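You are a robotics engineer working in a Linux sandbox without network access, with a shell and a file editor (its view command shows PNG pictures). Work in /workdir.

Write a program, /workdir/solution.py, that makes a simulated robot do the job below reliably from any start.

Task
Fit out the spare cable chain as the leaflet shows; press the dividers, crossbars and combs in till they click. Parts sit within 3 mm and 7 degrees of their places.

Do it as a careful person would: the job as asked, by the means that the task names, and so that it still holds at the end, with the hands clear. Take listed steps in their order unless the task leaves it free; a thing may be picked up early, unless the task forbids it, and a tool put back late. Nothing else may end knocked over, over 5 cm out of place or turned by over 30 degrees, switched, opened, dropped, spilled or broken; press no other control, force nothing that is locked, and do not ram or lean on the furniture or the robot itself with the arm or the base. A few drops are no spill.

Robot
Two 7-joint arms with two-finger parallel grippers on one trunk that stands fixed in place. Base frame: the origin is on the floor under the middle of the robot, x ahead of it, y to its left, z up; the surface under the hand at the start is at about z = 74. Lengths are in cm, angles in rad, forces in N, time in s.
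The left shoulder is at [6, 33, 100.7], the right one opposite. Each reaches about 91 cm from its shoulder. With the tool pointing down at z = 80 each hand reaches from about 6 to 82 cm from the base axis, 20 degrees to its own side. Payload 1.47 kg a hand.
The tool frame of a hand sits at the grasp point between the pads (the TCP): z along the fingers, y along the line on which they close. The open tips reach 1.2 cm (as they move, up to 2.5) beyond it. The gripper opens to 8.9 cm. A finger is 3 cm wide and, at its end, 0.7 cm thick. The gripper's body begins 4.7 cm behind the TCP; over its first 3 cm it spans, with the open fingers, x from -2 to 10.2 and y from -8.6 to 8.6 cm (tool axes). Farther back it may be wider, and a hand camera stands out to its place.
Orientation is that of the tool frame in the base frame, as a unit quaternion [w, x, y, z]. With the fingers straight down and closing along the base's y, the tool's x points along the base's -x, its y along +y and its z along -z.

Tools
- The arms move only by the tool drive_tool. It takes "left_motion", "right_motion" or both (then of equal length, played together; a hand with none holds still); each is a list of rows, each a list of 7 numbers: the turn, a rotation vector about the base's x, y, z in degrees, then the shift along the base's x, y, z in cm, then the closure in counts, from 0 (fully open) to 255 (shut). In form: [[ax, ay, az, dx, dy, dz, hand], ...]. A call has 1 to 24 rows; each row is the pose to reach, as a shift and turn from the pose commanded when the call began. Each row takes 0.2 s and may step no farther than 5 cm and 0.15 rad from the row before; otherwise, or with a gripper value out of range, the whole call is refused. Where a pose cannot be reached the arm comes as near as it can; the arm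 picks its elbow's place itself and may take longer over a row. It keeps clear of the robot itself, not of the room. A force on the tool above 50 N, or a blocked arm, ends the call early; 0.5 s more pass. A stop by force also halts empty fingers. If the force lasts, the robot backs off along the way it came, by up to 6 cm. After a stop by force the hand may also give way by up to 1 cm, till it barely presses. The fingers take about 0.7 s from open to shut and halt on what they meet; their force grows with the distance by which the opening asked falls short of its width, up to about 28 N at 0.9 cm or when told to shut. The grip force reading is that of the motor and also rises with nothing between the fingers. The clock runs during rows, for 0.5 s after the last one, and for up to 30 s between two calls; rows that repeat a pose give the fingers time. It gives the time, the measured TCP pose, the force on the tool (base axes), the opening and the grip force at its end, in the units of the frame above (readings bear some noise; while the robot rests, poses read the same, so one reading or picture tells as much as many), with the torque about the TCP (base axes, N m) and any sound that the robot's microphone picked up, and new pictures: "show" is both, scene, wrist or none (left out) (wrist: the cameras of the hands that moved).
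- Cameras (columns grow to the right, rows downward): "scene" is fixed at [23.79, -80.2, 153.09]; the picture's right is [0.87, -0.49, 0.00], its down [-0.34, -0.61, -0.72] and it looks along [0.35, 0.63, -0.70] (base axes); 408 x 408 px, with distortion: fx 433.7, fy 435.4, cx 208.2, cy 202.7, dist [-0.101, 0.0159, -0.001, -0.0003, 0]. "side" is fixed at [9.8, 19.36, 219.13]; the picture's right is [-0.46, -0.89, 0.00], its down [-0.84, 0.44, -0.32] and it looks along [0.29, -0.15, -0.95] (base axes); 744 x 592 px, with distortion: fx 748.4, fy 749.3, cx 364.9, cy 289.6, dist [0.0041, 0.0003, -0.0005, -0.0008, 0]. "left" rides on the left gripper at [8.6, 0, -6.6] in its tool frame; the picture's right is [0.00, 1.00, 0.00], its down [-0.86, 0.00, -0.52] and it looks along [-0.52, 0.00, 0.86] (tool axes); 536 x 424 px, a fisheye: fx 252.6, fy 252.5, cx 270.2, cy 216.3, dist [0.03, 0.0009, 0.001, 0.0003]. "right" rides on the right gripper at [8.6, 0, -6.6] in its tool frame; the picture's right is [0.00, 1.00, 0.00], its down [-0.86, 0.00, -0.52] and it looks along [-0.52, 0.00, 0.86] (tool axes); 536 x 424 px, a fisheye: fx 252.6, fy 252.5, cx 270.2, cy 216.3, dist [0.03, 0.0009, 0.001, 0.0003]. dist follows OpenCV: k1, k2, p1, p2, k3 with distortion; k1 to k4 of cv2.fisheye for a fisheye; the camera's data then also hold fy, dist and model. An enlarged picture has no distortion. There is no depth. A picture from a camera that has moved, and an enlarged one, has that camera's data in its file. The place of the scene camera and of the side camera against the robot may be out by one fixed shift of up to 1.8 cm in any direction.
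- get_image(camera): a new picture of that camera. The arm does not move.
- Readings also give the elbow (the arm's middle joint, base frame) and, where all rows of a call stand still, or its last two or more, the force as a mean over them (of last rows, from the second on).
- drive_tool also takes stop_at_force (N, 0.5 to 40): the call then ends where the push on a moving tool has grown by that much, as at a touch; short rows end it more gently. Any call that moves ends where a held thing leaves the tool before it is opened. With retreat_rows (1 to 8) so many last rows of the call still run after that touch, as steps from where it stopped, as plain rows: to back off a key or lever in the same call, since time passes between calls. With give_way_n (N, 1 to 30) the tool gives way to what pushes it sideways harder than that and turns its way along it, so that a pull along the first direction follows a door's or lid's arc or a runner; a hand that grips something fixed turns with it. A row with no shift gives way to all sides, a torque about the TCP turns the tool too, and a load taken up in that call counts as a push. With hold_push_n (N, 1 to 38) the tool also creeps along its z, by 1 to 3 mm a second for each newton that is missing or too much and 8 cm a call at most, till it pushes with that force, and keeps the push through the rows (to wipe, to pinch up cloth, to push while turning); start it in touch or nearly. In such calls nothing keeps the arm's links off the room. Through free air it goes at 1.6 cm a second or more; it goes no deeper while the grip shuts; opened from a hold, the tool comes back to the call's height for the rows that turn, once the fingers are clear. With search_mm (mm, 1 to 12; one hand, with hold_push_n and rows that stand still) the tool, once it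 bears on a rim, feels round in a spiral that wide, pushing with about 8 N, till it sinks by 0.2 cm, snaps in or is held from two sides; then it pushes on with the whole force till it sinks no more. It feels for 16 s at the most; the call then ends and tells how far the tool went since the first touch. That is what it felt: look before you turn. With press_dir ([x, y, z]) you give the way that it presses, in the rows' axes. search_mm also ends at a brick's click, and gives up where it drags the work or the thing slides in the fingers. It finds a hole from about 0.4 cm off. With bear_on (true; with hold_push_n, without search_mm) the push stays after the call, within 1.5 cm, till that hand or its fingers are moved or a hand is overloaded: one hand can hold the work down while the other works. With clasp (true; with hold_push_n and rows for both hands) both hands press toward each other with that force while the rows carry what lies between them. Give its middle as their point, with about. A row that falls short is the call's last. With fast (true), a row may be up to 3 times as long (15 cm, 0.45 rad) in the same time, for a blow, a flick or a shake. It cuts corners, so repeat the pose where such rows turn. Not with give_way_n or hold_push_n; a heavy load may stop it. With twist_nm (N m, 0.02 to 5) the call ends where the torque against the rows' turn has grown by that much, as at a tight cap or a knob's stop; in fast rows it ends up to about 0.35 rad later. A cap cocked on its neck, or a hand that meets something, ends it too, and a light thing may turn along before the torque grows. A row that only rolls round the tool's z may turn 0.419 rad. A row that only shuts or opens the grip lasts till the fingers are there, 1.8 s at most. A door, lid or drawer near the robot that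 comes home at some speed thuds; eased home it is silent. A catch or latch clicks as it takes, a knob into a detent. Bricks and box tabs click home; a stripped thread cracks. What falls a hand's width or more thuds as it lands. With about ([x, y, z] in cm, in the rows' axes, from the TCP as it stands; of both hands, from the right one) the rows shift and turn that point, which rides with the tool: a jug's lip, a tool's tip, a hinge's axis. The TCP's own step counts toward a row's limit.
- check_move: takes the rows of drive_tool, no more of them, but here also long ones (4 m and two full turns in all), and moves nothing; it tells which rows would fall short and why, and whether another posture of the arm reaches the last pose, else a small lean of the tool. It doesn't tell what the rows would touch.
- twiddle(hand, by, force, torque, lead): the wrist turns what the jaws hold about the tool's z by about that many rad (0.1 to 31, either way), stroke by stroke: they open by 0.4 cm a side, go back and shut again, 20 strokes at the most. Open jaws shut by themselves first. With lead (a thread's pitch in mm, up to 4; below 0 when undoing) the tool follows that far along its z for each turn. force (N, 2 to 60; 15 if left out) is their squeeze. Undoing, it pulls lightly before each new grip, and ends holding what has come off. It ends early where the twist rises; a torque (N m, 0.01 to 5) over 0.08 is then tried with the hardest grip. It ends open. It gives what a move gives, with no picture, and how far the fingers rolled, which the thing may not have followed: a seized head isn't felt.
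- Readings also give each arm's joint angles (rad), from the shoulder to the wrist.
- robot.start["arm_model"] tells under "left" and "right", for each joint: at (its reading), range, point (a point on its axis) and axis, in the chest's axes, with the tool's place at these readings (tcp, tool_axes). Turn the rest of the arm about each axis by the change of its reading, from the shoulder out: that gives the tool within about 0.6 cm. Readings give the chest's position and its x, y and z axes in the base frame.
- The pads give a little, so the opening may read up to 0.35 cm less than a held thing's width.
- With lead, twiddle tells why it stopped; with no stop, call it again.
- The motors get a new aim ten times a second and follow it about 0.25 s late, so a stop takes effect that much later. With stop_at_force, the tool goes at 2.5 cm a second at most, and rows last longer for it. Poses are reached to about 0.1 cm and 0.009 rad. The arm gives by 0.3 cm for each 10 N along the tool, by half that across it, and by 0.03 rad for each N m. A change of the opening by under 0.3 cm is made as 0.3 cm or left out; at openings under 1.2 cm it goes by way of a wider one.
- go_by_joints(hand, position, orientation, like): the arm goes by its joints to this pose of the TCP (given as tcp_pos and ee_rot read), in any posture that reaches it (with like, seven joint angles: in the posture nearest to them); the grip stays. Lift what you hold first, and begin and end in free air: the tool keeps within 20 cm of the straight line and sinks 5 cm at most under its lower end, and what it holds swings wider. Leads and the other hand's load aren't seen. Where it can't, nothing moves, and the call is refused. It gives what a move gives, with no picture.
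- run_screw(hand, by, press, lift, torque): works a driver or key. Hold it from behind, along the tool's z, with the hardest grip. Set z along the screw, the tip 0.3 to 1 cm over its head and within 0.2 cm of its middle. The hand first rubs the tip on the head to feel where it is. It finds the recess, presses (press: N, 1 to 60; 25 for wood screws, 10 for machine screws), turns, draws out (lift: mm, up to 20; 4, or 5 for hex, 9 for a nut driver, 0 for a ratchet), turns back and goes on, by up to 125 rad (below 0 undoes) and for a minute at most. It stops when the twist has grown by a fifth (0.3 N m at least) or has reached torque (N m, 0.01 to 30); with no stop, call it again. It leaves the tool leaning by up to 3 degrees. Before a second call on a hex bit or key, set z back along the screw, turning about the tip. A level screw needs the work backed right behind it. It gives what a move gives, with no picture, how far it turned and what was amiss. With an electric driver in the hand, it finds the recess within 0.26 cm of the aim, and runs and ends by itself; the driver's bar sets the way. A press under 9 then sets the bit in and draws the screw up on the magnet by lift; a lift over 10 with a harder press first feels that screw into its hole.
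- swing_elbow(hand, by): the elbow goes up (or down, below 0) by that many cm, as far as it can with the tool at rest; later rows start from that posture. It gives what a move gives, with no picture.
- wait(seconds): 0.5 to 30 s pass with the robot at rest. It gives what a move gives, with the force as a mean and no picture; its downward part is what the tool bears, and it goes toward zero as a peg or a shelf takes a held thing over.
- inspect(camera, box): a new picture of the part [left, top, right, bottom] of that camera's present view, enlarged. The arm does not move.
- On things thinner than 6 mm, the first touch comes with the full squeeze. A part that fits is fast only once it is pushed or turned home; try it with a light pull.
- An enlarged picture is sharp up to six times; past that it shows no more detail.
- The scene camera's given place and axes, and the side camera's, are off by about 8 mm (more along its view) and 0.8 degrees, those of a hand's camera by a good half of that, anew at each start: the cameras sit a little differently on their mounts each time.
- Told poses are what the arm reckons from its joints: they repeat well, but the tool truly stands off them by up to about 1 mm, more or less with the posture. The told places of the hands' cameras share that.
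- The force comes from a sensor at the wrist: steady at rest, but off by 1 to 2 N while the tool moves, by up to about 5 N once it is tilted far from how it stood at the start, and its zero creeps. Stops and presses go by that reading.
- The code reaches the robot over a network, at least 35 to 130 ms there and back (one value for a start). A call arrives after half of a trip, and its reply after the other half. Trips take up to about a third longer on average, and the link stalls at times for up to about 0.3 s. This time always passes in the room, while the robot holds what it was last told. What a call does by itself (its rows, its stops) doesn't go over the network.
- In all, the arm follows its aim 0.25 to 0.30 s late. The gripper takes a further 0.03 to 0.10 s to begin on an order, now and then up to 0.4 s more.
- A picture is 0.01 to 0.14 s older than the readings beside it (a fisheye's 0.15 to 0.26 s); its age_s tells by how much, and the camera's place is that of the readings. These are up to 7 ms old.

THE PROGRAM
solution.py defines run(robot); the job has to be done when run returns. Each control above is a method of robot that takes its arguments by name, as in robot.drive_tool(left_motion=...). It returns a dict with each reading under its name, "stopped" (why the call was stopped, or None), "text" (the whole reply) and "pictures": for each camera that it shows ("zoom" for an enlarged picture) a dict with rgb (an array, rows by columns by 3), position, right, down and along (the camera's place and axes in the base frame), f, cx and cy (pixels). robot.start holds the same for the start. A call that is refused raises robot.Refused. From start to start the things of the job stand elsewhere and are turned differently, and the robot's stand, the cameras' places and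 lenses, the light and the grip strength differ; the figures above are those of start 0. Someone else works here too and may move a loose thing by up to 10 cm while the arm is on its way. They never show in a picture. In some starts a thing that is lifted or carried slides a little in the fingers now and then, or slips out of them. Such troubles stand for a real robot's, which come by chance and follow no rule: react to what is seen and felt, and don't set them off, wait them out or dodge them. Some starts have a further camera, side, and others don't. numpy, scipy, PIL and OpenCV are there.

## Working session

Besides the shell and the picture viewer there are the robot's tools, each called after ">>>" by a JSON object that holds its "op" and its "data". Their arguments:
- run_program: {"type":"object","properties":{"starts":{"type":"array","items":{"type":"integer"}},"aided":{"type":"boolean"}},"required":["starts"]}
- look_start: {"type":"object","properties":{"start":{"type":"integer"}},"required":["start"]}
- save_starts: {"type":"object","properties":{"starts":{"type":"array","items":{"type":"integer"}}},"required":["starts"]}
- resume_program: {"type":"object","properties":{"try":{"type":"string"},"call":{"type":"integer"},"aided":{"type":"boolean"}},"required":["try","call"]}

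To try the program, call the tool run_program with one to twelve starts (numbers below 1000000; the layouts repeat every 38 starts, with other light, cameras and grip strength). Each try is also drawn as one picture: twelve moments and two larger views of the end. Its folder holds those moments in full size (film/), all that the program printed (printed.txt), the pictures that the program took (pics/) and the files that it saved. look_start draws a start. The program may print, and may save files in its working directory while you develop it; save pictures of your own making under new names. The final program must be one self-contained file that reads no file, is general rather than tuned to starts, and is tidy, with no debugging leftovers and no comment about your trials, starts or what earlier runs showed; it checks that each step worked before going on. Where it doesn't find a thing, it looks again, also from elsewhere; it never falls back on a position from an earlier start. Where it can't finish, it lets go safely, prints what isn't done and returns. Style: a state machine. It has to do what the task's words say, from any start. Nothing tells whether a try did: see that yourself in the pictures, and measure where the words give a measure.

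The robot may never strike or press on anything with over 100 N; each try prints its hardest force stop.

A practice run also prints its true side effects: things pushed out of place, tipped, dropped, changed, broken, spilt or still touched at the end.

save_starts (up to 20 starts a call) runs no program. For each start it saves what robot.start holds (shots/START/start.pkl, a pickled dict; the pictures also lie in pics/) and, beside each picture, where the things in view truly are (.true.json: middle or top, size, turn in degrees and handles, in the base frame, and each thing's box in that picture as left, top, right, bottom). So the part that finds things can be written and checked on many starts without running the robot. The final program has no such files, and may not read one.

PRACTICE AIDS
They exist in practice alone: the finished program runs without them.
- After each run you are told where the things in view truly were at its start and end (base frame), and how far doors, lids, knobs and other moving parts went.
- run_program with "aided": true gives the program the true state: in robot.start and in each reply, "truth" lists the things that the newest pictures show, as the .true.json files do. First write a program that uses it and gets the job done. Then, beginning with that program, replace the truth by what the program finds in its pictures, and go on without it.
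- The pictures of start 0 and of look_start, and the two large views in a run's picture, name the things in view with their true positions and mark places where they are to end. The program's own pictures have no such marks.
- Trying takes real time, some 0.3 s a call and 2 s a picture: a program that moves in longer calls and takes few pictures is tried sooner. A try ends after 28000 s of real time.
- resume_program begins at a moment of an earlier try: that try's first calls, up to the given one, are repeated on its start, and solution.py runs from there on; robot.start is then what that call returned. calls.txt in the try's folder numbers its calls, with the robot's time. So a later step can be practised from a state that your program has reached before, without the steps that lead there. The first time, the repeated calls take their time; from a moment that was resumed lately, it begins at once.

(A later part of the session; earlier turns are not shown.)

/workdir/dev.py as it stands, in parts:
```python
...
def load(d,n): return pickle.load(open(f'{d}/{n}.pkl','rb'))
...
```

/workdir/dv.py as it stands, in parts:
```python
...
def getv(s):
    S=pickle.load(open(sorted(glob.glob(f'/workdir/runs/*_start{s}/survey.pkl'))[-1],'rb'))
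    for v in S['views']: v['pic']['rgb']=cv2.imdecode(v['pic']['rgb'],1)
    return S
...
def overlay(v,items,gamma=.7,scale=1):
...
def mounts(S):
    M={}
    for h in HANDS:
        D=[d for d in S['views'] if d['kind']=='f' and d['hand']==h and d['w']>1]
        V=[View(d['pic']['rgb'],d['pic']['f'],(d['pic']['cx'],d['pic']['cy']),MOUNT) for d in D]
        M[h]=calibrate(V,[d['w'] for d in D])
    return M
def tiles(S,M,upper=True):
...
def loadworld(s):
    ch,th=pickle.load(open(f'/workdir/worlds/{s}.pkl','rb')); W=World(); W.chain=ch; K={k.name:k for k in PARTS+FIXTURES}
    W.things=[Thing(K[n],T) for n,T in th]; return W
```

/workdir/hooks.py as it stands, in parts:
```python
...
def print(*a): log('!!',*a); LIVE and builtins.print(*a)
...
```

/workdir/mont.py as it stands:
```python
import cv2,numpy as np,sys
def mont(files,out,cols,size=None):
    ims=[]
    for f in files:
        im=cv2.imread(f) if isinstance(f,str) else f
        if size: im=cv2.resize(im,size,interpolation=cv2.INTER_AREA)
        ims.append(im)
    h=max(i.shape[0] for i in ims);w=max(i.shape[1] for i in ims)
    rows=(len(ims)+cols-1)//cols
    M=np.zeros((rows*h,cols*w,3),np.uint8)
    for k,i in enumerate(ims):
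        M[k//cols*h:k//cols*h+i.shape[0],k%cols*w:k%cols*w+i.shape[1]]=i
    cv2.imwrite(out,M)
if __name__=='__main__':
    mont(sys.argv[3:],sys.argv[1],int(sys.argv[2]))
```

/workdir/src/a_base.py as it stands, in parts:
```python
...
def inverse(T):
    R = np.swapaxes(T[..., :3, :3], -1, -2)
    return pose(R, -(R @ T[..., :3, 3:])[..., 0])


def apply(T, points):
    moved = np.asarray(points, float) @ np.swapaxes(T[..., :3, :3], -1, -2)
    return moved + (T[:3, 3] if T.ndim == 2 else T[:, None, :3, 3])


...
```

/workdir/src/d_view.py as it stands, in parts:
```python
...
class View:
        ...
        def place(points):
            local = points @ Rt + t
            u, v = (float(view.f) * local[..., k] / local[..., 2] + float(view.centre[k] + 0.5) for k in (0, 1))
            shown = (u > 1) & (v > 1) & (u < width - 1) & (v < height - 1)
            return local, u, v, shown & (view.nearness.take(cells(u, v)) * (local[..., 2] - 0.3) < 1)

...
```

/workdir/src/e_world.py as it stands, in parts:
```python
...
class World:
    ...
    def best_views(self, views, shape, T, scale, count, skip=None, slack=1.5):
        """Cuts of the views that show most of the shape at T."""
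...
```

```bash
cd /workdir && cat hooks.py build.py rp.py lg.sh ed.py; cat x.py; ls; ls runs
```

```text
import pickle,time,sys,traceback,io,builtins
np.set_printoptions(precision=2,suppress=True,linewidth=220)
cv2.setNumThreads(1)
LIVE=not globals().get('OFFLINE')
LOG=open('log.txt','w') if LIVE else sys.stdout
TAPE=open('tape.pkl','wb') if LIVE else None
def log(*a): builtins.print(*a,file=LOG,flush=True)
def print(*a): log('!!',*a); LIVE and builtins.print(*a)
_call=Link.call; NCALL=[0]; NPIC=[0]; TRUTH={}
def packr(r):
    r=dict(r); r['pictures']={k:{**p,'rgb':cv2.imencode('.png',p['rgb'],[cv2.IMWRITE_PNG_COMPRESSION,1])[1]} for k,p in (r.get('pictures') or {}).items()}; return r
def call(self,tool,**a):
    try: r=_call(self,tool,**a)
    except Setback as e:
        log('#-',tool,'REFUSED',e)
        if LIVE: pickle.dump((NCALL[0],tool,str(e)),TAPE); TAPE.flush()
        raise
    NCALL[0]+=1
    if LIVE: pickle.dump((NCALL[0],tool,packr(r)),TAPE); TAPE.flush()
    h=a.get('hand') or a.get('camera') or ('left' if 'left_motion' in a else 'right' if 'right_motion' in a else None)
    extra=[t for t in r['text'].split('\n') if t and not t.startswith(('left','right','chest','time_s','truth','stopped'))]
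    R=self.readings
    if tool=='inspect': NPIC[0]+=1; log('#%d'%NCALL[0],'pic',h,a['box'])
    elif h: log('#%d'%NCALL[0],'%.0f'%R['time_s'],tool[:5],h[0],len(a.get(h+'_motion',[])),{k:v for k,v in a.items() if k not in('hand','position','orientation','like','left_motion','right_motion')} or '',R[h+'_tcp_pos'],'F',R[h+'_force'],'w',R[h+'_width'],R[h+'_grip_force'],(r['stopped'] or '')[:200],*extra)
    elif extra: log('#%d'%NCALL[0],tool,*extra)
    return r
Link.call=call
NAMES={'divider':'chain divider','shelf':'chain shelf','crossbar':'chain crossbar','comb':'tie comb','leaflet':'cable chain leaflet'}
def truth_of(kind,p):
    c=[(np.linalg.norm(np.array(u['centre'])-p),i,u) for i,u in enumerate(JOB[0].link.readings.get('truth') or []) if u['name']==NAMES.get(kind.name,kind.name)] if JOB else []
    if not c: return ''
    u=min(c)[2]; return 'truth-d %s tilt %s'%(np.array(u['centre'])-p,u.get('tilt'))
JOB=[]
def pp(T): return '%s r%s'%(T[:3,3],np.degrees(untwist(T)[:3]).round(1))
def dd(A,B): return 'd%s r%s'%((B-A)[:3,3],np.degrees(untwist(B@inverse(A))[:3]).round(1))
def wrap(cls,name,after):
    f=getattr(cls,name)
    def g(*a,**k):
        t0=time.process_time(); two=bool(after.__kwdefaults__); pre=after(None,*a) if two else None
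        r=f(*a,**k); m=after(r,*a,pre=pre) if two else after(r,*a)
        log('   ',name,m,'(%.1fs)'%(time.process_time()-t0)); return r
    g.__name__=name; setattr(cls,name,g)
LASTFIT=[None]; _fe=fit_edges; FITS=[]
def fit_edges(shapes,T,views,*a):
    r=_fe(shapes,T,views,*a); LASTFIT[0]=r; r.views=views; r.shapes=shapes; return r
def keep(name,r):
    if not LIVE and r is not None: FITS.append((NCALL[0],name,r))
def _see(r,self,view,hold,c): keep('see',r); return '%.2f n%d %s hold %s'%(r.score,r.count,dd(hold,r.T),r.T[:3,3])+' '+(truth_of(JOB[0].thing.kind,(JOB[0].arm.T@r.T)[:3,3]) if JOB else '')
wrap(Pinch,'see',_see)
def _ver(r,self,thing,T,*a): keep('verify',r); return r and '%.2f n%d %s %s'%(r.score,r.count,dd(T,r.T),truth_of(thing.kind,r.T[:3,3]))
wrap(World,'verify',_ver)
def _rel(r,self,thing,*a,pre=None):
    if pre is None: return [thing.T.copy()]
    return '%s %.2f %s at %s tilt %.0f %s'%(r,getattr(thing,'score',0),dd(pre[0],thing.T),thing.place,angle(thing.T[:3,2],Z),truth_of(thing.kind,thing.place))
wrap(World,'relocate',_rel)
def _rc(r,self,views,place,*a,pre=None):
    if pre is None: return [self.chain.copy()]
    keep('chain',LASTFIT[0]); return '%s %.2f n%d moved %s now %s'%(r,LASTFIT[0].score,LASTFIT[0].count,apply(self.chain@inverse(pre[0]),place)-place,pp(self.chain))
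wrap(World,'refit_chain',_rc)
wrap(World,'update',lambda r,self,v:(None if self.chain is None else pp(self.chain),len(self.things),' | '.join('%s %s %.2f'%(t.kind.name[:5],t.place.round(1),getattr(t,'score',0)) for t in self.things if t.seat is None) if len(v)>4 else ''))
wrap(Planner,'pick',lambda p,self:p and '%s %s pinch%d cost %.1f gap %.1f tilt %.0f bite %.2f'%(p.arm.hand,p.sequel,PINCHES[self.kind].index(p.pinch),p.cost,p.opening-p.pinch.width,angle((self.thing.T@p.grasp)[:3,2],-Z),p.pinch.rate(p.grasp[None])[0][0]))
wrap(Planner,'drag',lambda d,self:d and (d[0].hand,d[2].round(1),'tilt %.0f'%angle(d[1][:3,2],-Z)))
def _consts():
    C={k:v for k,v in globals().items() if isinstance(v,(Shape,Kind)) or k=='MOUNT'}
    C.update({f'{k.name}{i}':p for k,ps in PINCHES.items() for i,p in enumerate(ps)}); C.update({k.name:k for k in FIXTURES})
    C.update({k:v for k,v in globals().items() if isinstance(v,type) and v.__module__==Job.__module__})
    return C
class _P(pickle.Pickler):
    def persistent_id(s,o): return 'ROBOT' if o is s.robot else s.ids.get(id(o))
    def reducer_override(s,o):
        if isinstance(o,View): return View,(o.rgb,o.f,o.centre,o.T,[],o.white)
        return NotImplemented
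class _U(pickle.Unpickler):
    def persistent_load(s,k): return s.robot if k=='ROBOT' else s.C[k]
def save_state(job):
    os.makedirs('st',exist_ok=True); d=dict(job.__dict__); d['state']=job.state.__name__; pics=job.link.readings.pop('pictures',None)
    with open('st/%04d_%s.pkl'%(NCALL[0],d['state']),'wb') as f:
        p=_P(f); p.robot=job.link.robot; p.ids={id(v):k for k,v in _consts().items()}; p.dump((d,NCALL[0],RANDOM.bit_generator.state))
def load_state(path,robot):
    u=_U(open(path,'rb')); u.robot=robot; u.C=_consts(); d,NCALL[0],RANDOM.bit_generator.state=u.load()
    job=Job.__new__(Job); job.__dict__.update(d); job.state=getattr(job,d['state']); JOB[:]=[job]; return job
def _state(name):
    f=getattr(Job,name)
    def g(self):
        if LIVE: save_state(self)
        log('==',name,self.thing.kind.name if self.thing else '','call',NCALL[0],'cpu %.0f'%time.process_time(),'setbacks',self.setbacks)
        if STOP and STOP(self,name) or (LIVE and NCALL[0]>CAP): log('STOPPED'); return None
        return f(self)
    g.__name__=name; setattr(Job,name,g)
STOP=None; CAP=1700; RESUME=None
def hook_states():
    for n in 'calibrate survey choose locate decide pick drag measure hand_over lay carry align insert press let_go push check recover review finish clear'.split():
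        if hasattr(Job,n): _state(n)
def run(robot):
    hook_states()
    job=load_state(RESUME,robot) if RESUME else Job(robot); JOB[:]=[job]
    try: job.run()
    except Exception: log(traceback.format_exc()); raise
    finally: log('END cpu %.0f calls %d pics %d clicks %d'%(time.process_time(),NCALL[0],NPIC[0],job.link.clicks))
import glob,sys
src=''.join(open(f).read() for f in sorted(glob.glob('/workdir/src/*.py')))
if len(sys.argv)>1:
    src="import os\nos.environ['OMP_NUM_THREADS']=os.environ['OPENBLAS_NUM_THREADS']='1'\n"+src+''.join('\n\n'+open(f).read() for f in ['/workdir/hooks.py']+[a for a in sys.argv[1:] if a.endswith('.py')])
open('/workdir/solution.py','w').write(src)
compile(src,'solution.py','exec'); print(len(src.split('\n')),'lines')
# replay helper: exec(open('rp.py').read()); job=replay(run,call,until)
OFFLINE=True
exec(open('/workdir/dv.py').read()); exec(compile(open('/workdir/hooks.py').read(),'hooks.py','exec')); hook_states()
class Done(BaseException): pass
def rundir(r): return sorted(glob.glob('/workdir/runs/%03d_start%s'%(int(str(r).split('_')[0]),str(r).split('_')[1]+'*' if '_' in str(r) else '*')))[0]
def tape(r):
    out=[]
    with open(rundir(r)+'/tape.pkl','rb') as f:
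        try:
            while True: out.append(pickle.load(f))
        except EOFError: pass
    return out
def unpackr(r): return {**r,'pictures':{k:{**p,'rgb':cv2.imdecode(p['rgb'],1)} for k,p in r['pictures'].items()}}
class Tape:
    class Refused(Exception): pass
    def __init__(s,r,n,until): s.t=[e for e in tape(r) if e[0]>n or (e[0]==n and isinstance(e[2],str))]; s.until=until; s.last=None
    def __getattr__(s,tool):
        def f(**a):
            if not s.t or s.t[0][0]>s.until: raise Done('end of tape')
            if tool=='drive_tool' and s.t[0][1]!=tool and s.last: return {**s.last,'stopped':None,'text':''}
            while tool!='drive_tool' and s.t[0][1]=='drive_tool' and len(s.t)>1: s.t.pop(0)
            n,t,r=s.t.pop(0); NCALL[0]=n-(not isinstance(r,str)); s.last=r
            if t!=tool: raise Done('diverged at %d: %s instead of %s'%(n,tool,t))
            if isinstance(r,str): raise s.Refused(r)
            return unpackr(r)
        return f
def state(r,n,name='',until=9999):
    f=[f for f in sorted(glob.glob(rundir(r)+'/st/*%s.pkl'%name),key=os.path.getmtime) if int(os.path.basename(f)[:4])<=n]
    n0=int(os.path.basename(f[-1])[:4]); f=[g for g in f if int(os.path.basename(g)[:4])==n0][0]
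    return load_state(f,Tape(r,n0,until))
def replay(r,n,until,name=''):
    job=state(r,n,name,until)
    try: job.run()
    except Done as e: log(e)
    return job
def showfits(fits=None,size=420,cols=4,gamma=.6,out='v/a.png'):
    ims=[]
    for n,name,f in FITS if fits is None else fits:
        for k,v in enumerate(f.views):
            im=overlay(v,[(f.shapes[k] if isinstance(f.shapes,list) else f.shapes,f.T)],gamma,size/v.size.max()); cv2.putText(im,'%d %s %.2f'%(n,name,f.score),(2,14),0,.5,(255,0,255),1); ims.append(im[:size,:size])
    mont(ims,out,min(cols,len(ims)))
#!/bin/bash
# lg.sh RUN [all]  : condensed log
d=$(ls -d /workdir/runs/$1* | tail -1)
if [ -z "$2" ]; then grep -v "^#" $d/log.txt | cut -c1-230; else awk -v a=$2 -v b=$3 '/^#[0-9]/{n=substr($1,2)+0} n>=a&&n<=b' $d/log.txt | grep -v " pic " | sed 's/stopped in row \([0-9]*\) ([a-z]* hand): /STOP\1 /; s/the force on the tool changed by as much as was asked.*got/force/; s/; the commanded pose is now the measured one//; s/.stop_at_force./sf/' | cut -c1-260; fi
def sub(f,a,b):
    import glob
    f=f if '.' in f else glob.glob('/workdir/src/%s_*.py'%f)[0]
    s=open(f).read(); assert s.count(a)==1,(f,s.count(a),a); open(f,'w').write(s.replace(a,b))
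def between(f,a,b,new):
    import glob
    f=f if '.' in f else glob.glob('/workdir/src/%s_*.py'%f)[0]
    s=open(f).read(); assert s.count(a)==1,(f,s.count(a),a); i=s.index(a); j=s.index(b,i+1) if b else len(s); open(f,'w').write(s[:i]+new+s[j:])
RESUME='/workdir/runs/017_start13/st/0073_choose.pkl'
def shake(self,a,n,soft):
    for k in range(n):
        g=shift(50 if k%2==0 else 42,-5 if k%2==0 else -30,90)@turn(Z,90*(k%2)+135)@DOWN
        try:
            q0=a.q; t0=self.link.readings['time_s']
            a.glide(g,soft) if soft else self.travel(a,g)
            log('swing',k,a.q-q0,self.link.readings['time_s']-t0); a.measure()
        except Setback as e: log('LOST at swing',k,e); a.load=None; return False
    log('HELD'); return True
def choose(self):
    a=self.arms[1]; W=self.world
    for sh,depth in zip(W.of(SHELVES),(0.0,-0.05)):
        self.thing=sh; self.locate()
        g=frame(-Z,X,[0,0,tip_of(2.4)+0.2-0.62])
        c=[sh.T@A@g for A in SHELF.alike]; c=[T for T in c if T[2,2]<0]; tool=min(c,key=lambda T:T[0,0]*-1)
        self.plan=Pick(a,PINCHES[SHELVES][0],inverse(sh.T)@tool,3.7,None,0,'lay'); self.pick(); a.measure()
        if not shake(self,a,5 if depth else 1,0): continue
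        spot=shift(40,-10 if depth else -22,74.2)@turn(Z,90)
        tool=pose(HALF_TURN[:3,:3]@DOWN[:3,:3],spot[:3,3]+[0,0,2.2])
        self.travel(a,raised(tool,12)); a.glide(raised(tool,1.2)); a.move(raised(tool,-0.3),0.15,stop_at_force=4); a.release(1.3)
        a.glide(raised(a.aim,0.5)); a.move(raised(a.aim,-1.0),0.1,stop_at_force=4); log('table touch',a.T[2,3]-tip_of(a.opening),a.reading('force'))
        a.grip(sh,PINCHES[SHELVES][0],shift(0,0,2.33)@turn(Z,90)@np.eye(4)); log('gripped',a.T[2,3]-tip_of(a.opening),a.reading('force'))
        a.move(raised(a.aim,4),0.5,stop_at_force=12); self.rise(a)
        shake(self,a,6,1.5 if depth else 3.5)
        if a.load:
            self.travel(a,raised(tool,12)); a.glide(raised(tool,1.2)); a.move(raised(tool,-0.3),0.15,stop_at_force=4); a.release(1.3)
    return None
Job.choose=choose
ba.py
build.py
chain13.pkl
chainfit.py
collect.py
dev.py
dv.py
ed.py
fing.py
hooks.py
kin0.py
lg.sh
lib0.py
lib1.py
lib2.py
mont.py
o1.txt
o2.txt
old
pics
pk.py
pv.pkl
rp.py
runs
shots
solution.py
src
start0
t.py
t2.py
t3.py
t4.py
t5.py
v
worlds
x.py
x_survey.py
003_start0
004_start0
005_start13
006_start13
007_start13
008_start13
009_start13
009_start26
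009_start6
010_start13
011_start0
012_start10
012_start12
012_start19
012_start2
012_start20
012_start23
012_start24
012_start25
012_start29
012_start33
012_start4
012_start7
013_start0
014_start13
015_start13
016_start13
017_start13
018_start13
019_start13
```

```bash
cd /workdir && cat dv.py t4.py; ./lg.sh 017 | head -120
```

```text
import glob,pickle,json,time,os,sys
os.environ['OMP_NUM_THREADS']=os.environ['OPENBLAS_NUM_THREADS']='1'
for _f in sorted(glob.glob('/workdir/src/*.py')): exec(compile(open(_f).read(),_f,'exec'))
np.set_printoptions(precision=3,suppress=True,linewidth=200)
from mont import mont
def getv(s):
    S=pickle.load(open(sorted(glob.glob(f'/workdir/runs/*_start{s}/survey.pkl'))[-1],'rb'))
    for v in S['views']: v['pic']['rgb']=cv2.imdecode(v['pic']['rgb'],1)
    return S
STARTS=[2,4,7,10,12,19,20,23,24,25,29,33]
def overlay(v,items,gamma=.7,scale=1):
    im=np.ascontiguousarray((255*(v.rgb/255)**gamma).astype(np.uint8)[...,::-1])
    if scale!=1: im=cv2.resize(im,None,fx=scale,fy=scale,interpolation=cv2.INTER_CUBIC)
    for sh,T in items:
        p,n,o=edge_samples(sh,T,v,3000)
        for u,oo in zip(v.project(apply(T,p)),o):
            u=np.round((u+.5)*scale-.5).astype(int); im[u[1],u[0]]=(0,255,0) if oo else (0,0,255)
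            if scale>1.1: im[u[1]:u[1]+2,u[0]:u[0]+2]=(0,255,0) if oo else (0,0,255)
    return im
def bind(solids,pts):
    C=np.vstack(solids); off=np.cumsum([0]+[len(s) for s in solids])
    I=np.array([(off[k]+i,off[k]+j) for k,s in enumerate(solids) for i,j in itertools.combinations(range(len(s)),2)])
    A=C[I[:,0]];B=C[I[:,1]];D=B-A;L=(D*D).sum(1)+1e-12
    t=((pts[:,None]-A)*D).sum(2)/L
    d=np.linalg.norm(pts[:,None]-A-np.clip(t,0,1)[...,None]*D,axis=2)+1e-5*np.sqrt(L)
    k=d.argmin(1); t=t[np.arange(len(k)),k]
    base=A[k]+t[:,None]*D[k]
    return I[k],t,pts-base
def mounts(S):
    M={}
    for h in HANDS:
        D=[d for d in S['views'] if d['kind']=='f' and d['hand']==h and d['w']>1]
        V=[View(d['pic']['rgb'],d['pic']['f'],(d['pic']['cx'],d['pic']['cy']),MOUNT) for d in D]
        M[h]=calibrate(V,[d['w'] for d in D])
    return M
def tiles(S,M,upper=True):
    V=[]
    for d in S['views']:
        if d['kind']=='t' and (not upper or d['box'][1]<100):
            p=d['pic']; v=View(p['rgb'],p['f'],(p['cx'],p['cy']),d['T']@M[d['hand']],gripper(d['T'],d['w'])); v.hand=d['hand']; V.append(v)
    for h in HANDS:
        w=table_colour([v.rgb for v in V if v.hand==h])
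        for v in V:
            if v.hand==h: v.white=w
    return V
NAMES={'divider':'chain divider','shelf':'chain shelf','crossbar':'chain crossbar','comb':'tie comb','leaflet':'cable chain leaflet'}
def compare(W,truth,verbose=False):
    out=[]; used=set()
    for t in W.things:
        c=[(np.linalg.norm((np.array(u['centre'])-t.place)[:3 if t.kind.rests else 2]),i) for i,u in enumerate(truth) if u['name']==NAMES.get(t.kind.name,t.kind.name)]
        d,i=min(c) if c else (99,None); u=truth[i] if c else {}
        if d<1.5: used.add(i)
        dt=np.abs(angle((t.T@t.shape.alike)[:,:3,2],Z)-u.get('tilt',0)).min()
        if verbose or d>(.35 if t.kind.rests else .7) or dt>7 or getattr(t,'score',1)<.6: out.append('%s %s d%.2f tilt %d/%d sc%.2f'%(t.kind.name,t.place.round(1),d,angle(t.T[:3,2],Z),u.get('tilt',0),getattr(t,'score',0)))
    out+=['MISS %s %s %d'%(u['name'],u['centre'],u['tilt']) for i,u in enumerate(truth) if i not in used and u['centre'][0]>XMIN]
    return out
XMIN=0
def showthings(W,V,things,n=2,size=220,scale=14):
    ims=[]
    for t in things:
        cuts=W.best_views(V,t.shape,t.T,scale,n,t)
        for c in cuts+cuts[:1]*(n-len(cuts)):
            k=size/c.size.max(); im=overlay(c,[(t.shape,t.T)],.9,k); cv2.putText(im,'%.2f'%getattr(t,'score',0),(2,14),0,.5,(255,0,255),1); ims.append(im[:size,:size])
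    return ims
def unpack(d):
    T,w=d['tool'][:2]; v=View(cv2.imdecode(d['rgb'],1),d['f'],d['centre'],d['T'],gripper(T,w),d['white']); v.tool=d['tool']; return v
def get2(s):
    S=pickle.load(open(sorted(glob.glob(f'/workdir/runs/*_start{s}/survey2.pkl'))[-1],'rb')); return [unpack(d) for d in S['views']],S['truth'],S['start']
class FakeLink:
    def __init__(s): s.readings=pickle.load(open('/workdir/shots/0/start.pkl','rb'))
def fakearms():
    L=FakeLink(); return [Arm(L,h) for h in HANDS]
def loadworld(s):
    ch,th=pickle.load(open(f'/workdir/worlds/{s}.pkl','rb')); W=World(); W.chain=ch; K={k.name:k for k in PARTS+FIXTURES}
    W.things=[Thing(K[n],T) for n,T in th]; return W
exec(open('dv.py').read())
A=fakearms(); t0=time.time()
if len(sys.argv)==2:
    for k,ps in PINCHES.items(): print(k.name,[len(p.grasps[0]) for p in ps],time.time()-t0)
def inchain(W,t): p=apply(inverse(W.chain),t.place); return abs(p[0])<5.5 and abs(p[1])<21
for s in map(int,sys.argv[1:]):
    W=loadworld(s); print('==',s,W.chain[:2,3].round(1))
    def plan(t,seats):
        t0=time.time(); P=Planner(W,A,t,seats); p=P.pick()
        if p is None or len(sys.argv)==2 or p.sequel=='lay' or p.cost>7: print(' ',t.kind.name,t.place.round(1),'in' if inchain(W,t) else '',p and '%s %s pinch%d cost %.1f gap %.1f tilt %.0f bite %.2f'%(p.arm.hand,p.sequel,PINCHES[t.kind].index(p.pinch),p.cost,p.opening-p.pinch.width,angle((t.T@p.grasp)[:3,2],-Z),p.pinch.rate(p.grasp[None])[0][0]),'%.1fs'%(time.time()-t0))
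        if p is None or p.cost>11.5:
            t0=time.time(); d=P.drag(); print('      drag',d and (d[0].hand,d[2].round(1),'tilt %.0f'%angle(d[1][:3,2],-Z)),'%.1fs'%(time.time()-t0))
    for t in sorted([t for t in W.things if t.kind in PARTS and inchain(W,t)],key=lambda t:-t.place[2]):
        plan(t,[]); t.T=shift(0,200,0)@t.T
    for k in (DIVIDERS,SHELVES,CROSSBARS,COMBS):
        for t,seat in zip(W.of(k),SEATS[k]):
            if t.place[1]<100: plan(t,[seat])
            t.T=W.chain@seat
== calibrate  call 0 cpu 0 setbacks 0
== survey  call 24 cpu 1 setbacks 0
    update ('[56.33  0.03 73.93] r[ 0.   0.  -0.1]', 16, 'leafl [91.2 -0.4 74. ] 0.78 | divid [ 62.4 -30.7  74. ] 0.83 | comb  [71.1 -0.  73.9] 0.76 | shelf [ 68.7 -34.6  76.1] 0.87 | shelf [ 69.3 -28.1  76.1] 0.84 | comb [72.7 15
== choose  call 73 cpu 11 setbacks 0
== locate divider call 73 cpu 12 setbacks 0
    refit_chain False 0.00 n0 moved [-0. -0.  0.] now [56.33  0.03 73.93] r[ 0.   0.  -0.1] (0.0s)
    relocate True 0.75 d[ 0.05 -0.1  -0.  ] r[0. 0. 0.] at [ 30.61 -17.17  74.4 ] tilt 97 truth-d [-0.01  0.07  0.  ] tilt 97 (0.5s)
== decide divider call 81 cpu 12 setbacks 0
    pick left pass pinch0 cost 4.4 gap 1.3 tilt 7 bite 0.93 (2.3s)
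== pick divider call 81 cpu 15 setbacks 0
    verify 0.72 n267 d[-0.05  0.11  0.03] r[ 0.1 -0.2  0. ] truth-d [ 0.05 -0.04 -0.03] tilt 97 (0.0s)
== measure divider call 92 cpu 15 setbacks 0
    see 0.76 n255 d[-0.13  0.01  0.1 ] r[ 0.3 -0.5  0. ] hold [-2.53 -0.    2.13] truth-d [ 0.19 -0.05  0.17] tilt 97 (0.0s)
== hand_over divider call 94 cpu 15 setbacks 0
    see 0.79 n255 d[ 0.   -0.    0.01] r[-0.2 -0.2  0. ] hold [-2.53 -0.    2.13] truth-d [0.02 0.1  0.04] tilt 49 (0.1s)
== measure divider call 110 cpu 15 setbacks 0
    see 0.65 n120 d[ 0.01  0.   -0.06] r[ 0.5  0.7 -0.1] hold [0.01 0.   2.31] truth-d [-0.05  0.05 -0.  ] tilt 49 (0.1s)
== carry divider call 112 cpu 15 setbacks 0
== align divider call 113 cpu 16 setbacks 0
    refit_chain True 0.92 n334 moved [ 0.26 -0.09  0.11] now [56.59 -0.06 74.04] r[ 0. -0. -0.] (0.1s)
    see 0.69 n120 d[-0.06 -0.    0.04] r[-0.  -0.8 -0.1] hold [-0.05  0.    2.35] truth-d [-0.04  0.14 -0.06] tilt 1 (0.1s)
    refit_chain True 0.86 n328 moved [-0.02  0.01  0.02] now [56.57 -0.06 74.07] r[-0. -0. -0.] (0.1s)
== insert divider call 120 cpu 16 setbacks 0
== press divider call 123 cpu 16 setbacks 0
== let_go divider call 124 cpu 16 setbacks 0
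== check divider call 126 cpu 16 setbacks 0
    verify 0.86 n230 d[-0.01 -0.05  0.01] r[-0.2  0.1 -0.2] truth-d [-0.06  0.11 -0.03] tilt 0 (0.0s)
== choose divider call 129 cpu 16 setbacks 0
== locate divider call 129 cpu 16 setbacks 0
    refit_chain False 0.00 n0 moved [-0. -0.  0.] now [56.57 -0.06 74.07] r[-0. -0. -0.] (0.0s)
    relocate True 0.77 d[-0.04 -0.02  0.14] r[0.  0.  0.6] at [ 59.92 -48.28  74.53] tilt 97 truth-d [-0.02  0.08 -0.13] tilt 97 (0.6s)
== decide divider call 139 cpu 17 setbacks 0
    pick right pass pinch0 cost 4.4 gap 1.3 tilt 7 bite 0.93 (0.9s)
== pick divider call 139 cpu 18 setbacks 0
    verify 0.79 n231 d[ 0.01 -0.04 -0.03] r[-0.2 -0.3 -0.5] truth-d [-0.03  0.11 -0.1 ] tilt 97 (0.0s)
== measure divider call 149 cpu 18 setbacks 0
    see 0.84 n242 d[ 0.   -0.02  0.06] r[ 0.1  0.2 -0. ] hold [2.41 0.   2.  ] truth-d [ 0.01  0.1  -0.02] tilt 97 (0.0s)
== hand_over divider call 151 cpu 18 setbacks 0
    see 0.87 n242 d[ 0.   -0.01 -0.02] r[ 0.8 -0.   0. ] hold [ 2.41 -0.01  1.98] truth-d [ 0.    0.03 -0.07] tilt 70 (0.1s)
== measure divider call 166 cpu 18 setbacks 0
    see 0.73 n160 d[-0.08  0.01  0.05] r[ 0.5 -0.3  0. ] hold [-0.08  0.01  2.42] truth-d [0.06 0.   0.13] tilt 70 (0.1s)
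== carry divider call 168 cpu 18 setbacks 0
== align divider call 169 cpu 18 setbacks 0
    refit_chain True 0.82 n322 moved [-0.14  0.12 -0.08] now [56.43  0.07 73.99] r[-0.1  0.   0.1] (0.1s)
    see 0.67 n152 d[-0.02 -0.01  0.02] r[-0.7  0.2 -0. ] hold [-0.1  -0.    2.44] truth-d [ 0.09 -0.12  0.08] tilt 1 (0.0s)
    refit_chain True 0.83 n322 moved [ 0.01 -0.01 -0.04] now [56.45  0.06 73.95] r[-0.   0.   0.1] (0.1s)
== insert divider call 176 cpu 19 setbacks 0
== press divider call 178 cpu 19 setbacks 0
== let_go divider call 183 cpu 19 setbacks 0
== check divider call 186 cpu 19 setbacks 0
    verify 0.88 n228 d[-0.02  0.05  0.02] r[0.4 0.3 0.4] truth-d [ 0.07 -0.11  0.09] tilt 0 (0.0s)
== choose divider call 189 cpu 19 setbacks 0
== locate divider call 189 cpu 19 setbacks 0
    refit_chain True 0.92 n201 moved [-0.09  0.02 -0.07] now [56.37  0.09 73.88] r[-0.  -0.   0.1] (0.1s)
    relocate True 0.79 d[0.07 0.07 0.  ] r[  91.2 -153.5   21.9] at [43.91  4.26 74.36] tilt 97 truth-d [ 0.09 -0.06  0.04] tilt 97 (0.6s)
== decide divider call 197 cpu 20 setbacks 0
    pick right pass pinch0 cost 4.3 gap 1.3 tilt 7 bite 0.93 (1.4s)
== pick divider call 197 cpu 21 setbacks 0
    verify 0.61 n231 d[ 0.05  0.04 -0.  ] r[0.  0.  0.1] truth-d [ 0.04 -0.09  0.04] tilt 97 (0.0s)
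== measure divider call 209 cpu 21 setbacks 0
    see 0.79 n241 d[-0.16 -0.02 -0.09] r[-1.7  0.4 -0.1] hold [1.97 0.01 1.96] truth-d [ 0.01  0.02 -0.13] tilt 97 (0.0s)
== hand_over divider call 211 cpu 22 setbacks 0
    see 0.75 n242 d[-0.   -0.01  0.01] r[-0.  -0.   0.1] hold [ 1.97 -0.01  1.97] truth-d [-0.09  0.02 -0.08] tilt 70 (0.1s)
== measure divider call 227 cpu 22 setbacks 0
    see 0.74 n164 d[0.09 0.01 0.16] r[  0.7 -10.8  -0.2] hold [0.09 0.01 2.88] truth-d [ 0.17  0.01 -0.09] tilt 70 (0.0s)
== carry divider call 229 cpu 22 setbacks 0
== align divider call 230 cpu 22 setbacks 0
    refit_chain True 0.92 n347 moved [ 0.06 -0.01  0.05] now [56.44  0.08 73.93] r[-0.  0. -0.] (0.1s)
    see 0.71 n164 d[ 0.05 -0.    0.02] r[-0.1  1.9  0.1] hold [0.14 0.01 2.9 ] truth-d [0.04 0.15 0.1 ] tilt 11 (0.1s)
    refit_chain True 0.89 n342 moved [ 0.04 -0.03  0.01] now [56.47  0.04 73.95] r[0. 0. 0.] (0.1s)
== insert divider call 237 cpu 22 setbacks 0
== press divider call 240 cpu 22 setbacks 0
== let_go divider call 248 cpu 22 setbacks 0
== check divider call 251 cpu 22 setbacks 0
    verify 0.85 n193 d[-0.04  0.07  0.02] r[ 1.4  0.3 -0.7] truth-d [ 0.07 -0.12  0.18] tilt 0 (0.0s)
== push divider call 254 cpu 22 setbacks 0
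== check divider call 265 cpu 22 setbacks 0
    verify 0.89 n236 d[-0.05  0.05  0.  ] r[ 0.5  0.1 -1. ] truth-d [ 0.07 -0.09  0.1 ] tilt 0 (0.0s)
== choose divider call 268 cpu 22 setbacks 0
== locate crossbar call 268 cpu 22 setbacks 0
    refit_chain False 0.00 n0 moved [ 0. -0.  0.] now [56.47  0.04 73.95] r[0. 0. 0.] (0.0s)
    relocate True 0.97 d[ 0.04  0.03 -0.02] r[-0.  0.  0.] at [45.71 31.09 74.62] tilt 0 truth-d [0.09 0.01 0.08] tilt 0 (0.2s)
== decide crossbar call 275 cpu 23 setbacks 0
    pick left lay pinch0 cost 8.9 gap 1.3 tilt 0 bite 1.13 (0.5s)
== pick crossbar call 275 cpu 23 setbacks 0
    verify 0.97 n190 d[ 0.05 -0.07 -0.03] r[-0.1  0.2 -0.1] truth-d [0.04 0.08 0.11] tilt 0 (0.0s)
== measure crossbar call 285 cpu 24 setbacks 0
    see 0.83 n196 d[-0.03  0.02 -0.03] r[-0.2 -0.3 -0.1] hold [-2.11 -0.    1.92] truth-d [0.08 0.1  0.17] tilt 0 (0.1s)
== lay crossbar call 287 cpu 24 setbacks 0
== choose crossbar call 292 cpu 24 setbacks 0.5
== locate divider call 292 cpu 24 setbacks 0.5
    refit_chain False 0.79 n38 moved [ 0. -0.  0.] now [56.47  0.04 73.95] r[0. 0. 0.] (0.1s)
    relocate False 0.67 d[0. 0. 0.] r[0. 0. 0.] at [45.56 28.56 74.39] tilt 97 truth-d [  9.14 -22.36   2.41] tilt 0 (0.5s)
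    refit_chain True 0.86 n132 moved [-0.14 -0.03 -0.  ] now [56.36  0.03 73.95] r[0.  0.  0.1] (0.1s)
    relocate False 0.67 d[0. 0. 0.] r[0. 0. 0.] at [45.56 28.56 74.39] tilt 97 truth-d [  9.14 -22.36   2.41] tilt 0 (0.5s)
    update ('[56.36  0.03 73.95] r[0.  0.  0.1]', 15, '') (0.1s)
!! locate: the divider is not where it was
== recover divider call 306 cpu 25 setbacks 1.5
== choose divider call 306 cpu 25 setbacks 1.5
== survey  call 306 cpu 25 setbacks 1.5
    update ('[56.36  0.03 73.95] r[0.  0.  0.1]', 16, 'leafl [91.2 -0.4 74. ] 0.78 | divid [ 62.4 -30.7  74. ] 0.83 | comb  [71.1 -0.  73.9] 0.76 | shelf [ 68.7 -34.6  76.1] 0.87 | shelf [ 69.3 -28.1  76.1] 0.84 | comb [72.7 15.6 
== choose  call 355 cpu 27 setbacks 1.5
== locate divider call 355 cpu 27 setbacks 1.5
    refit_chain False 0.00 n0 moved [-0.  0. -0.] now [56.36  0.03 73.95] r[0.  0.  0.1] (0.0s)
    relocate True 0.81 d[ 0.1  -0.15  0.01] r[ 0.   0.  -0.9] at [77.36 -5.64 74.42] tilt 97 truth-d [-0.06  0.14 -0.02] tilt 97 (0.3s)
== decide divider call 362 cpu 28 setbacks 1.5
    pick right lay pinch0 cost 12.2 gap 0.8 tilt 52 bite 0.78 (0.1s)
    drag ('right', array([ 0.4, -0.9,  0. ]), 'tilt 30') (0.7s)
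== drag divider call 362 cpu 29 setbacks 1.5
    verify 0.78 n270 d[0.02 0.05 0.04] r[ 0.2  0.  -0.2] truth-d [-0.08  0.09 -0.06] tilt 97 (0.0s)
== locate divider call 374 cpu 29 setbacks 2.0
    refit_chain False 0.00 n0 moved [-0.  0. -0.] now [56.36  0.03 73.95] r[0.  0.  0.1] (0.0s)
    relocate True 0.84 d[-0.37  0.84 -0.01] r[ 0.   0.  -0.3] at [77.37 -5.64 74.41] tilt 97 truth-d [ 0.03  0.14 -0.01] tilt 97 (0.2s)
== decide divider call 382 cpu 29 setbacks 2.0
    pick right lay pinch0 cost 12.1 gap 0.8 tilt 52 bite 0.78 (0.1s)
    drag ('right', array([ 0.4, -0.9,  0. ]), 'tilt 30') (0.6s)
== drag divider call 382 cpu 30 setbacks 2.0
    verify 0.89 n214 d[-0.01  0.02  0.01] r[0.3 0.3 0.1] truth-d [ 0.04  0.11 -0.02] tilt 97 (0.0s)
== locate divider call 394 cpu 30 setbacks 2.5
    refit_chain False 0.00 n0 moved [-0.  0. -0.] now [56.36  0.03 73.95] r[0.  0.  0.1] (0.0s)
```

View /workdir/start0/pics/000_side.png

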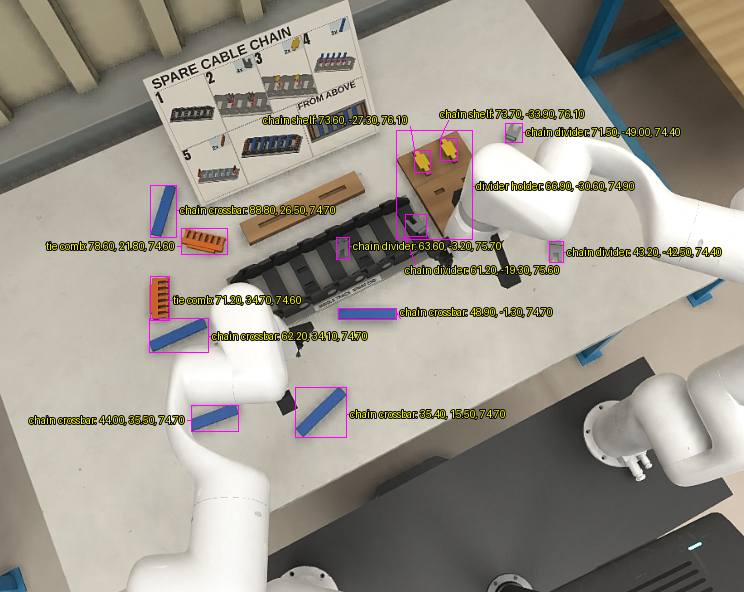

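```bash
cd /workdir && sed -i 's/if p is None or p.cost>11.5:/if 0:/' t4.py && ls worlds && (python t4.py 2 4 7 10 12 19 > o1.txt 2>&1 & python t4.py 20 23 24 25 29 33 > o2.txt 2>&1; wait); cat o1.txt o2.txt | grep -v shelf
```

```text
0.pkl
10.pkl
12.pkl
19.pkl
2.pkl
20.pkl
23.pkl
24.pkl
25.pkl
29.pkl
33.pkl
4.pkl
7.pkl
== 2 [61.7 15. ]
  comb [62.6 19.2 75.8] in left lay pinch1 cost 9.3 gap 0.8 tilt 0 bite 0.93 0.6s
  divider [58.4  1.5 75.6] in None 0.5s
  divider [80.1 -7.3 74.3]  None 0.0s
  crossbar [38.6 26.2 74.5]  left pass pinch0 cost 9.5 gap 0.5 tilt 45 bite 0.78 0.7s
== 4 [56.4  5. ]
  divider [ 62.8 -19.2  75.6]  right lay pinch3 cost 9.8 gap 1.3 tilt 17 bite 0.50 0.4s
  crossbar [87.4 30.5 74.7]  None 0.0s
== 7 [56.5 15. ]
  divider [69.3 -8.  75.1]  right pass pinch0 cost 7.8 gap 0.8 tilt 9 bite 0.63 1.0s
  divider [ 76.7 -12.1  75.1]  left lay pinch0 cost 10.4 gap 1.3 tilt 49 bite 1.48 0.7s
== 10 [56.5  0.5]
  divider [59.3  0.9 75.4] in None 0.0s
  comb [ 73.4 -16.5  74.6]  right pass pinch1 cost 7.7 gap 0.5 tilt 0 bite 0.24 0.9s
  comb [65.4  6.9 74.8]  None 0.0s
== 12 [61.5  5.1]
  divider [ 61.8 -14.   75.5] in right lay pinch0 cost 8.9 gap 1.3 tilt 7 bite 0.78 0.2s
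  divider [ 52.9 -16.7  74.6]  right lay pinch0 cost 9.2 gap 1.3 tilt 13 bite 0.63 1.3s
  divider [53.2 -2.9 74.5]  None 0.0s
  divider [ 62.1 -37.3  75. ]  right lay pinch0 cost 9.3 gap 1.3 tilt 8 bite 0.93 0.5s
== 19 [ 56.5 -10.1]
  comb [ 58.3 -24.   75.8] in right lay pinch1 cost 13.6 gap 0.5 tilt 15 bite 0.24 0.1s
  divider [ 53.6 -16.8  75.6] in None 0.0s
  divider [ 53.6 -29.4  75.5] in right lay pinch0 cost 13.8 gap 0.5 tilt 5 bite 0.14 0.1s
  divider [ 64.2 -51.6  75.4]  right lay pinch0 cost 10.4 gap 1.3 tilt 27 bite 0.50 0.9s
== 20 [61.5 -5. ]
  comb [63.1  9.2 75.7] in left lay pinch1 cost 11.5 gap 0.5 tilt 0 bite 0.50 0.6s
  divider [ 63.2 -21.4  75.5] in right lay pinch0 cost 11.1 gap 0.8 tilt 8 bite 0.38 0.6s
  divider [ 63.9 -31.3  75.3]  right lay pinch0 cost 9.7 gap 1.3 tilt 14 bite 0.78 0.5s
  crossbar [87.6 25.8 74.6]  None 0.0s
  comb [ 79.  -25.2  74.5]  right pass pinch1 cost 7.8 gap 1.3 tilt 15 bite 0.38 1.3s
== 23 [56.5  5. ]
  divider [56.3  0.7 75.3] in None 0.0s
  crossbar [65.2 19.8 74.6]  left pass pinch0 cost 8.5 gap 0.5 tilt 60 bite 0.78 0.2s
  comb [67.6 20.7 75.6]  left lay pinch1 cost 10.1 gap 1.3 tilt 38 bite 1.13 0.6s
== 24 [61.6 10. ]
  divider [60.7 -3.  75.6] in right lay pinch3 cost 9.1 gap 1.3 tilt 6 bite 0.78 0.1s
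  divider [58.3 -6.8 75.2] in None 0.0s
  crossbar [85.9 42.7 74.6]  None 0.0s
  comb [ 88.  -25.7  74.5]  None 0.0s
== 25 [61.5 -5. ]
  comb [ 61.9 -25.8  75.6] in right lay pinch1 cost 9.5 gap 1.3 tilt 27 bite 0.63 0.3s
  divider [ 47.7 -10.   74.3]  left lay pinch3 cost 11.4 gap 1.3 tilt 7 bite 0.14 0.3s
  comb [69.7 23.8 74.5]  left lay pinch1 cost 8.7 gap 1.3 tilt 0 bite 0.78 3.5s
== 29 [56.5 10.1]
  divider [53.4 -5.2 75.5] in None 0.0s
  divider [47.6  7.2 74.2]  None 0.0s
  comb [45.4 -1.9 74.7]  left lay pinch1 cost 8.7 gap 1.3 tilt 3 bite 0.93 3.7s
== 33 [61.7  5. ]
  comb [63.8 10.3 75.8] in None 0.0s
  divider [64.1 -0.7 75.7] in right lay pinch0 cost 11.7 gap 0.5 tilt 7 bite 0.24 0.1s
  comb [85.1 36.1 74.6]  None 0.0s
```

```bash
cd /workdir && python - <<'E'
import json,glob,numpy as np
for s in range(38):
    T={}
    for f in glob.glob(f'shots/{s}/pics/*.true.json'):
        d=json.load(open(f)); d=d if isinstance(d,list) else d.get('things') or d.get('truth') or list(d.values())[0]
        for u in d: T[(u['name'],tuple(u.get('centre') or u.get('top') or u.get('middle')))]=u
    h=[(k[1],u.get('turn')) for k,u in T.items() if k[0]=='divider holder']; sh=[k[1] for k in T if k[0]=='chain shelf']; c=[k[1] for k in T if k[0]=='comb holder']
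    print(s,h,sh,c)
E
```

```text
0 [((66.9, -30.6, 74.9), None)] [(73.6, -27.3, 76.1), (73.7, -33.9, 76.1)] []
1 [((57.6, -28.5, 74.9), None)] [(65.0, -27.2, 76.1), (63.2, -33.5, 76.1)] []
2 [] [(67.3, -14.4, 76.1), (68.9, -20.8, 76.1)] [(76.0, 15.0, 74.8)]
3 [((60.0, -22.5, 74.9), None)] [(66.8, -19.2, 76.1), (66.8, -25.8, 76.1)] [(71.0, 10.0, 74.8)]
4 [((56.4, -26.5, 74.9), None)] [(63.3, -23.4, 76.1), (63.1, -30.0, 76.1)] []
5 [((65.0, -37.5, 74.9), None)] [(71.8, -34.2, 76.1), (71.8, -40.8, 76.1)] [(76.0, -5.0, 74.8)]
6 [((60.0, -32.5, 74.9), None)] [(66.8, -29.2, 76.1), (66.8, -35.8, 76.1)] [(71.0, 0.0, 74.8)]
7 [((64.4, -16.7, 74.9), None)] [(71.1, -13.2, 76.1), (71.3, -19.8, 76.1)] [(71.0, 15.0, 74.8)]
8 [((59.5, -24.0, 74.9), None)] [(66.3, -20.7, 76.1), (66.3, -27.3, 76.1)] [(71.0, 5.0, 74.8)]
9 [((65.6, -41.9, 74.9), None)] [(72.6, -39.1, 76.1), (72.1, -45.7, 76.1)] []
10 [((55.1, -33.0, 74.9), None)] [(62.1, -30.4, 76.1), (61.5, -37.0, 76.1)] []
11 [((57.1, -22.3, 74.9), None)] [(64.0, -19.1, 76.1), (63.9, -25.7, 76.1)] [(71.0, 15.0, 74.8)]
12 [((58.0, -29.4, 74.9), None)] [(64.7, -25.9, 76.1), (64.9, -32.5, 76.1)] []
13 [((62.2, -30.7, 74.9), None)] [(69.3, -28.0, 76.1), (68.7, -34.6, 76.1)] [(71.0, 0.0, 74.8)]
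14 [((62.8, -22.1, 74.9), None)] [(70.2, -20.5, 76.1), (68.6, -26.9, 76.1)] [(71.0, 15.0, 74.8)]
15 [((56.9, -42.2, 74.9), None)] [(63.0, -37.7, 76.1), (64.2, -44.2, 76.1)] []
16 [] [(66.8, -14.2, 76.1), (66.8, -20.8, 76.1)] []
17 [((62.6, -21.5, 74.9), None)] [(69.6, -18.6, 76.1), (69.2, -25.2, 76.1)] []
18 [] [(73.5, -37.9, 76.1), (72.6, -44.4, 76.1)] []
19 [((67.0, -42.6, 74.9), None)] [(73.4, -38.6, 76.1), (74.1, -45.1, 76.1)] []
20 [] [(76.8, -36.2, 76.1), (76.9, -42.8, 76.1)] []
21 [((73.6, -39.3, 74.9), None)] [(81.0, -38.2, 76.1), (79.1, -44.5, 76.1)] []
22 [((56.0, -31.2, 74.9), None)] [(62.9, -28.1, 76.1), (62.8, -34.7, 76.1)] []
23 [((60.0, -27.5, 74.9), None)] [(66.8, -24.2, 76.1), (66.8, -30.8, 76.1)] [(71.0, 5.0, 74.8)]
24 [((53.8, -26.2, 74.9), None)] [(61.1, -24.4, 76.1), (59.7, -30.8, 76.1)] []
25 [((67.0, -40.0, 74.9), None)] [(74.2, -37.7, 76.1), (73.2, -44.2, 76.1)] [(76.0, -5.0, 74.8)]
26 [((67.7, -26.1, 74.9), None)] [(74.6, -23.0, 76.1), (74.4, -29.6, 76.1)] []
27 [((65.0, -37.5, 74.9), None)] [(71.8, -34.2, 76.1), (71.8, -40.8, 76.1)] [(76.0, -5.0, 74.8)]
28 [] [(67.4, -32.3, 76.1), (68.4, -38.9, 76.1)] []
29 [((58.0, -19.3, 74.9), None)] [(64.8, -16.0, 76.1), (64.7, -22.6, 76.1)] [(71.0, 10.0, 74.8)]
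30 [((60.0, -27.5, 74.9), None)] [(66.8, -24.2, 76.1), (66.8, -30.8, 76.1)] [(71.0, 5.0, 74.8)]
31 [((65.3, -23.0, 74.9), None)] [(72.1, -19.8, 76.1), (72.1, -26.4, 76.1)] [(71.0, 10.0, 74.8)]
32 [((66.6, -35.5, 74.9), None)] [(73.9, -33.6, 76.1), (72.7, -40.1, 76.1)] [(71.0, 0.0, 74.8)]
33 [((63.7, -27.2, 74.9), None)] [(69.9, -22.9, 76.1), (70.9, -29.4, 76.1)] [(76.0, 5.0, 74.8)]
34 [] [(77.4, -12.0, 76.1), (77.5, -18.6, 76.1)] []
35 [] [(73.0, -24.5, 76.1), (73.5, -31.1, 76.1)] []
36 [((53.1, -25.4, 74.9), None)] [(59.4, -21.1, 76.1), (60.3, -27.7, 76.1)] [(71.0, 5.0, 74.8)]
37 [] [(69.4, -26.1, 76.1), (71.3, -32.4, 76.1)] []
```

```bash
cd /workdir && cat > t6.py <<'E'
exec(open('dv.py').read())
C=[(2,58.4,1.5),(2,80.1,-7.3),(10,59.3,.9),(10,65.4,6.9),(12,53.2,-2.9),(19,53.6,-16.8),(19,53.6,-29.4),(19,58.3,-24),(23,56.3,.7),(24,58.3,-6.8),(25,47.7,-10),(29,53.4,-5.2),(29,47.6,7.2),(33,63.8,10.3),(33,64.1,-.7),(20,63.2,-21.4)]
ims=[];last=None
for s,x,y in C:
    if s!=last: S=getv(s); V=tiles(S,mounts(S),False); W=loadworld(s); last=s
    t=min(W.things,key=lambda t:np.linalg.norm(t.place[:2]-[x,y]))
    c=W.best_views(V,t.shape,t.T,20,1,t,4)[0]; k=300/c.size.max(); im=overlay(c,[(t.shape,t.T)],.55,k)
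    cv2.putText(im,'%d %s'%(s,apply(inverse(W.chain),t.place).round(1)),(2,14),0,.5,(255,0,255),1); ims.append(im[:300,:300])
    print(s,t.kind.name,apply(inverse(W.chain),t.place).round(1),t.T[:3,:3].T.round(2).tolist())
mont(ims,'v/a.png',4)
E
python t6.py
```

```text
2 divider [ -3.3 -13.5   1.8] [[0.98, 0.2, 0.07], [-0.01, 0.37, -0.93], [-0.21, 0.91, 0.36]]
2 divider [ 18.4 -22.3   0.5] [[0.98, 0.18, 0.0], [0.02, -0.12, 0.99], [0.17, -0.98, -0.12]]
10 divider [2.8 0.3 1.4] [[-0.95, 0.31, -0.01], [0.01, 0.01, -1.0], [-0.31, -0.95, -0.01]]
10 comb [9.  6.3 0.8] [[-0.1, -0.01, -1.0], [-0.16, 0.99, 0.01], [0.98, 0.16, -0.1]]
12 divider [-8.3 -8.   0.7] [[0.85, -0.53, 0.01], [0.02, 0.01, -1.0], [0.53, 0.85, 0.02]]
19 divider [-2.9 -6.7  1.6] [[0.97, -0.23, -0.01], [-0.01, 0.01, -1.0], [0.23, 0.97, 0.01]]
19 divider [ -2.9 -19.4   1.5] [[-0.81, 0.59, 0.09], [0.07, -0.05, 1.0], [0.59, 0.81, -0.0]]
19 comb [  1.8 -13.9   1.8] [[-0.0, -0.0, 1.0], [0.27, -0.96, 0.0], [0.96, 0.27, 0.0]]
23 divider [-0.2 -4.3  1.4] [[0.13, 0.86, -0.5], [0.19, 0.47, 0.86], [0.97, -0.2, -0.1]]
24 divider [ -3.3 -16.8   1.4] [[-1.0, 0.04, 0.03], [0.04, 0.37, 0.93], [0.03, 0.93, -0.37]]
25 divider [-13.8  -5.    0.5] [[-0.22, 0.98, 0.0], [0.12, 0.03, 0.99], [0.97, 0.22, -0.12]]
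29 divider [ -3.1 -15.3   1.6] [[-0.99, -0.15, -0.0], [-0.02, 0.12, -0.99], [0.15, -0.98, -0.12]]
29 divider [-8.9 -2.8  0.2] [[-0.83, 0.54, -0.1], [0.15, 0.05, -0.99], [-0.53, -0.84, -0.12]]
33 comb [2.2 5.3 1.8] [[-0.0, -0.0, -1.0], [0.16, -0.99, 0.0], [-0.99, -0.16, 0.0]]
33 divider [ 2.4 -5.7  1.7] [[0.68, -0.73, 0.0], [-0.09, -0.08, 0.99], [-0.72, -0.68, -0.12]]
20 divider [  1.8 -16.4   1.7] [[-0.81, -0.58, 0.0], [-0.07, 0.1, 0.99], [-0.58, 0.81, -0.12]]
```

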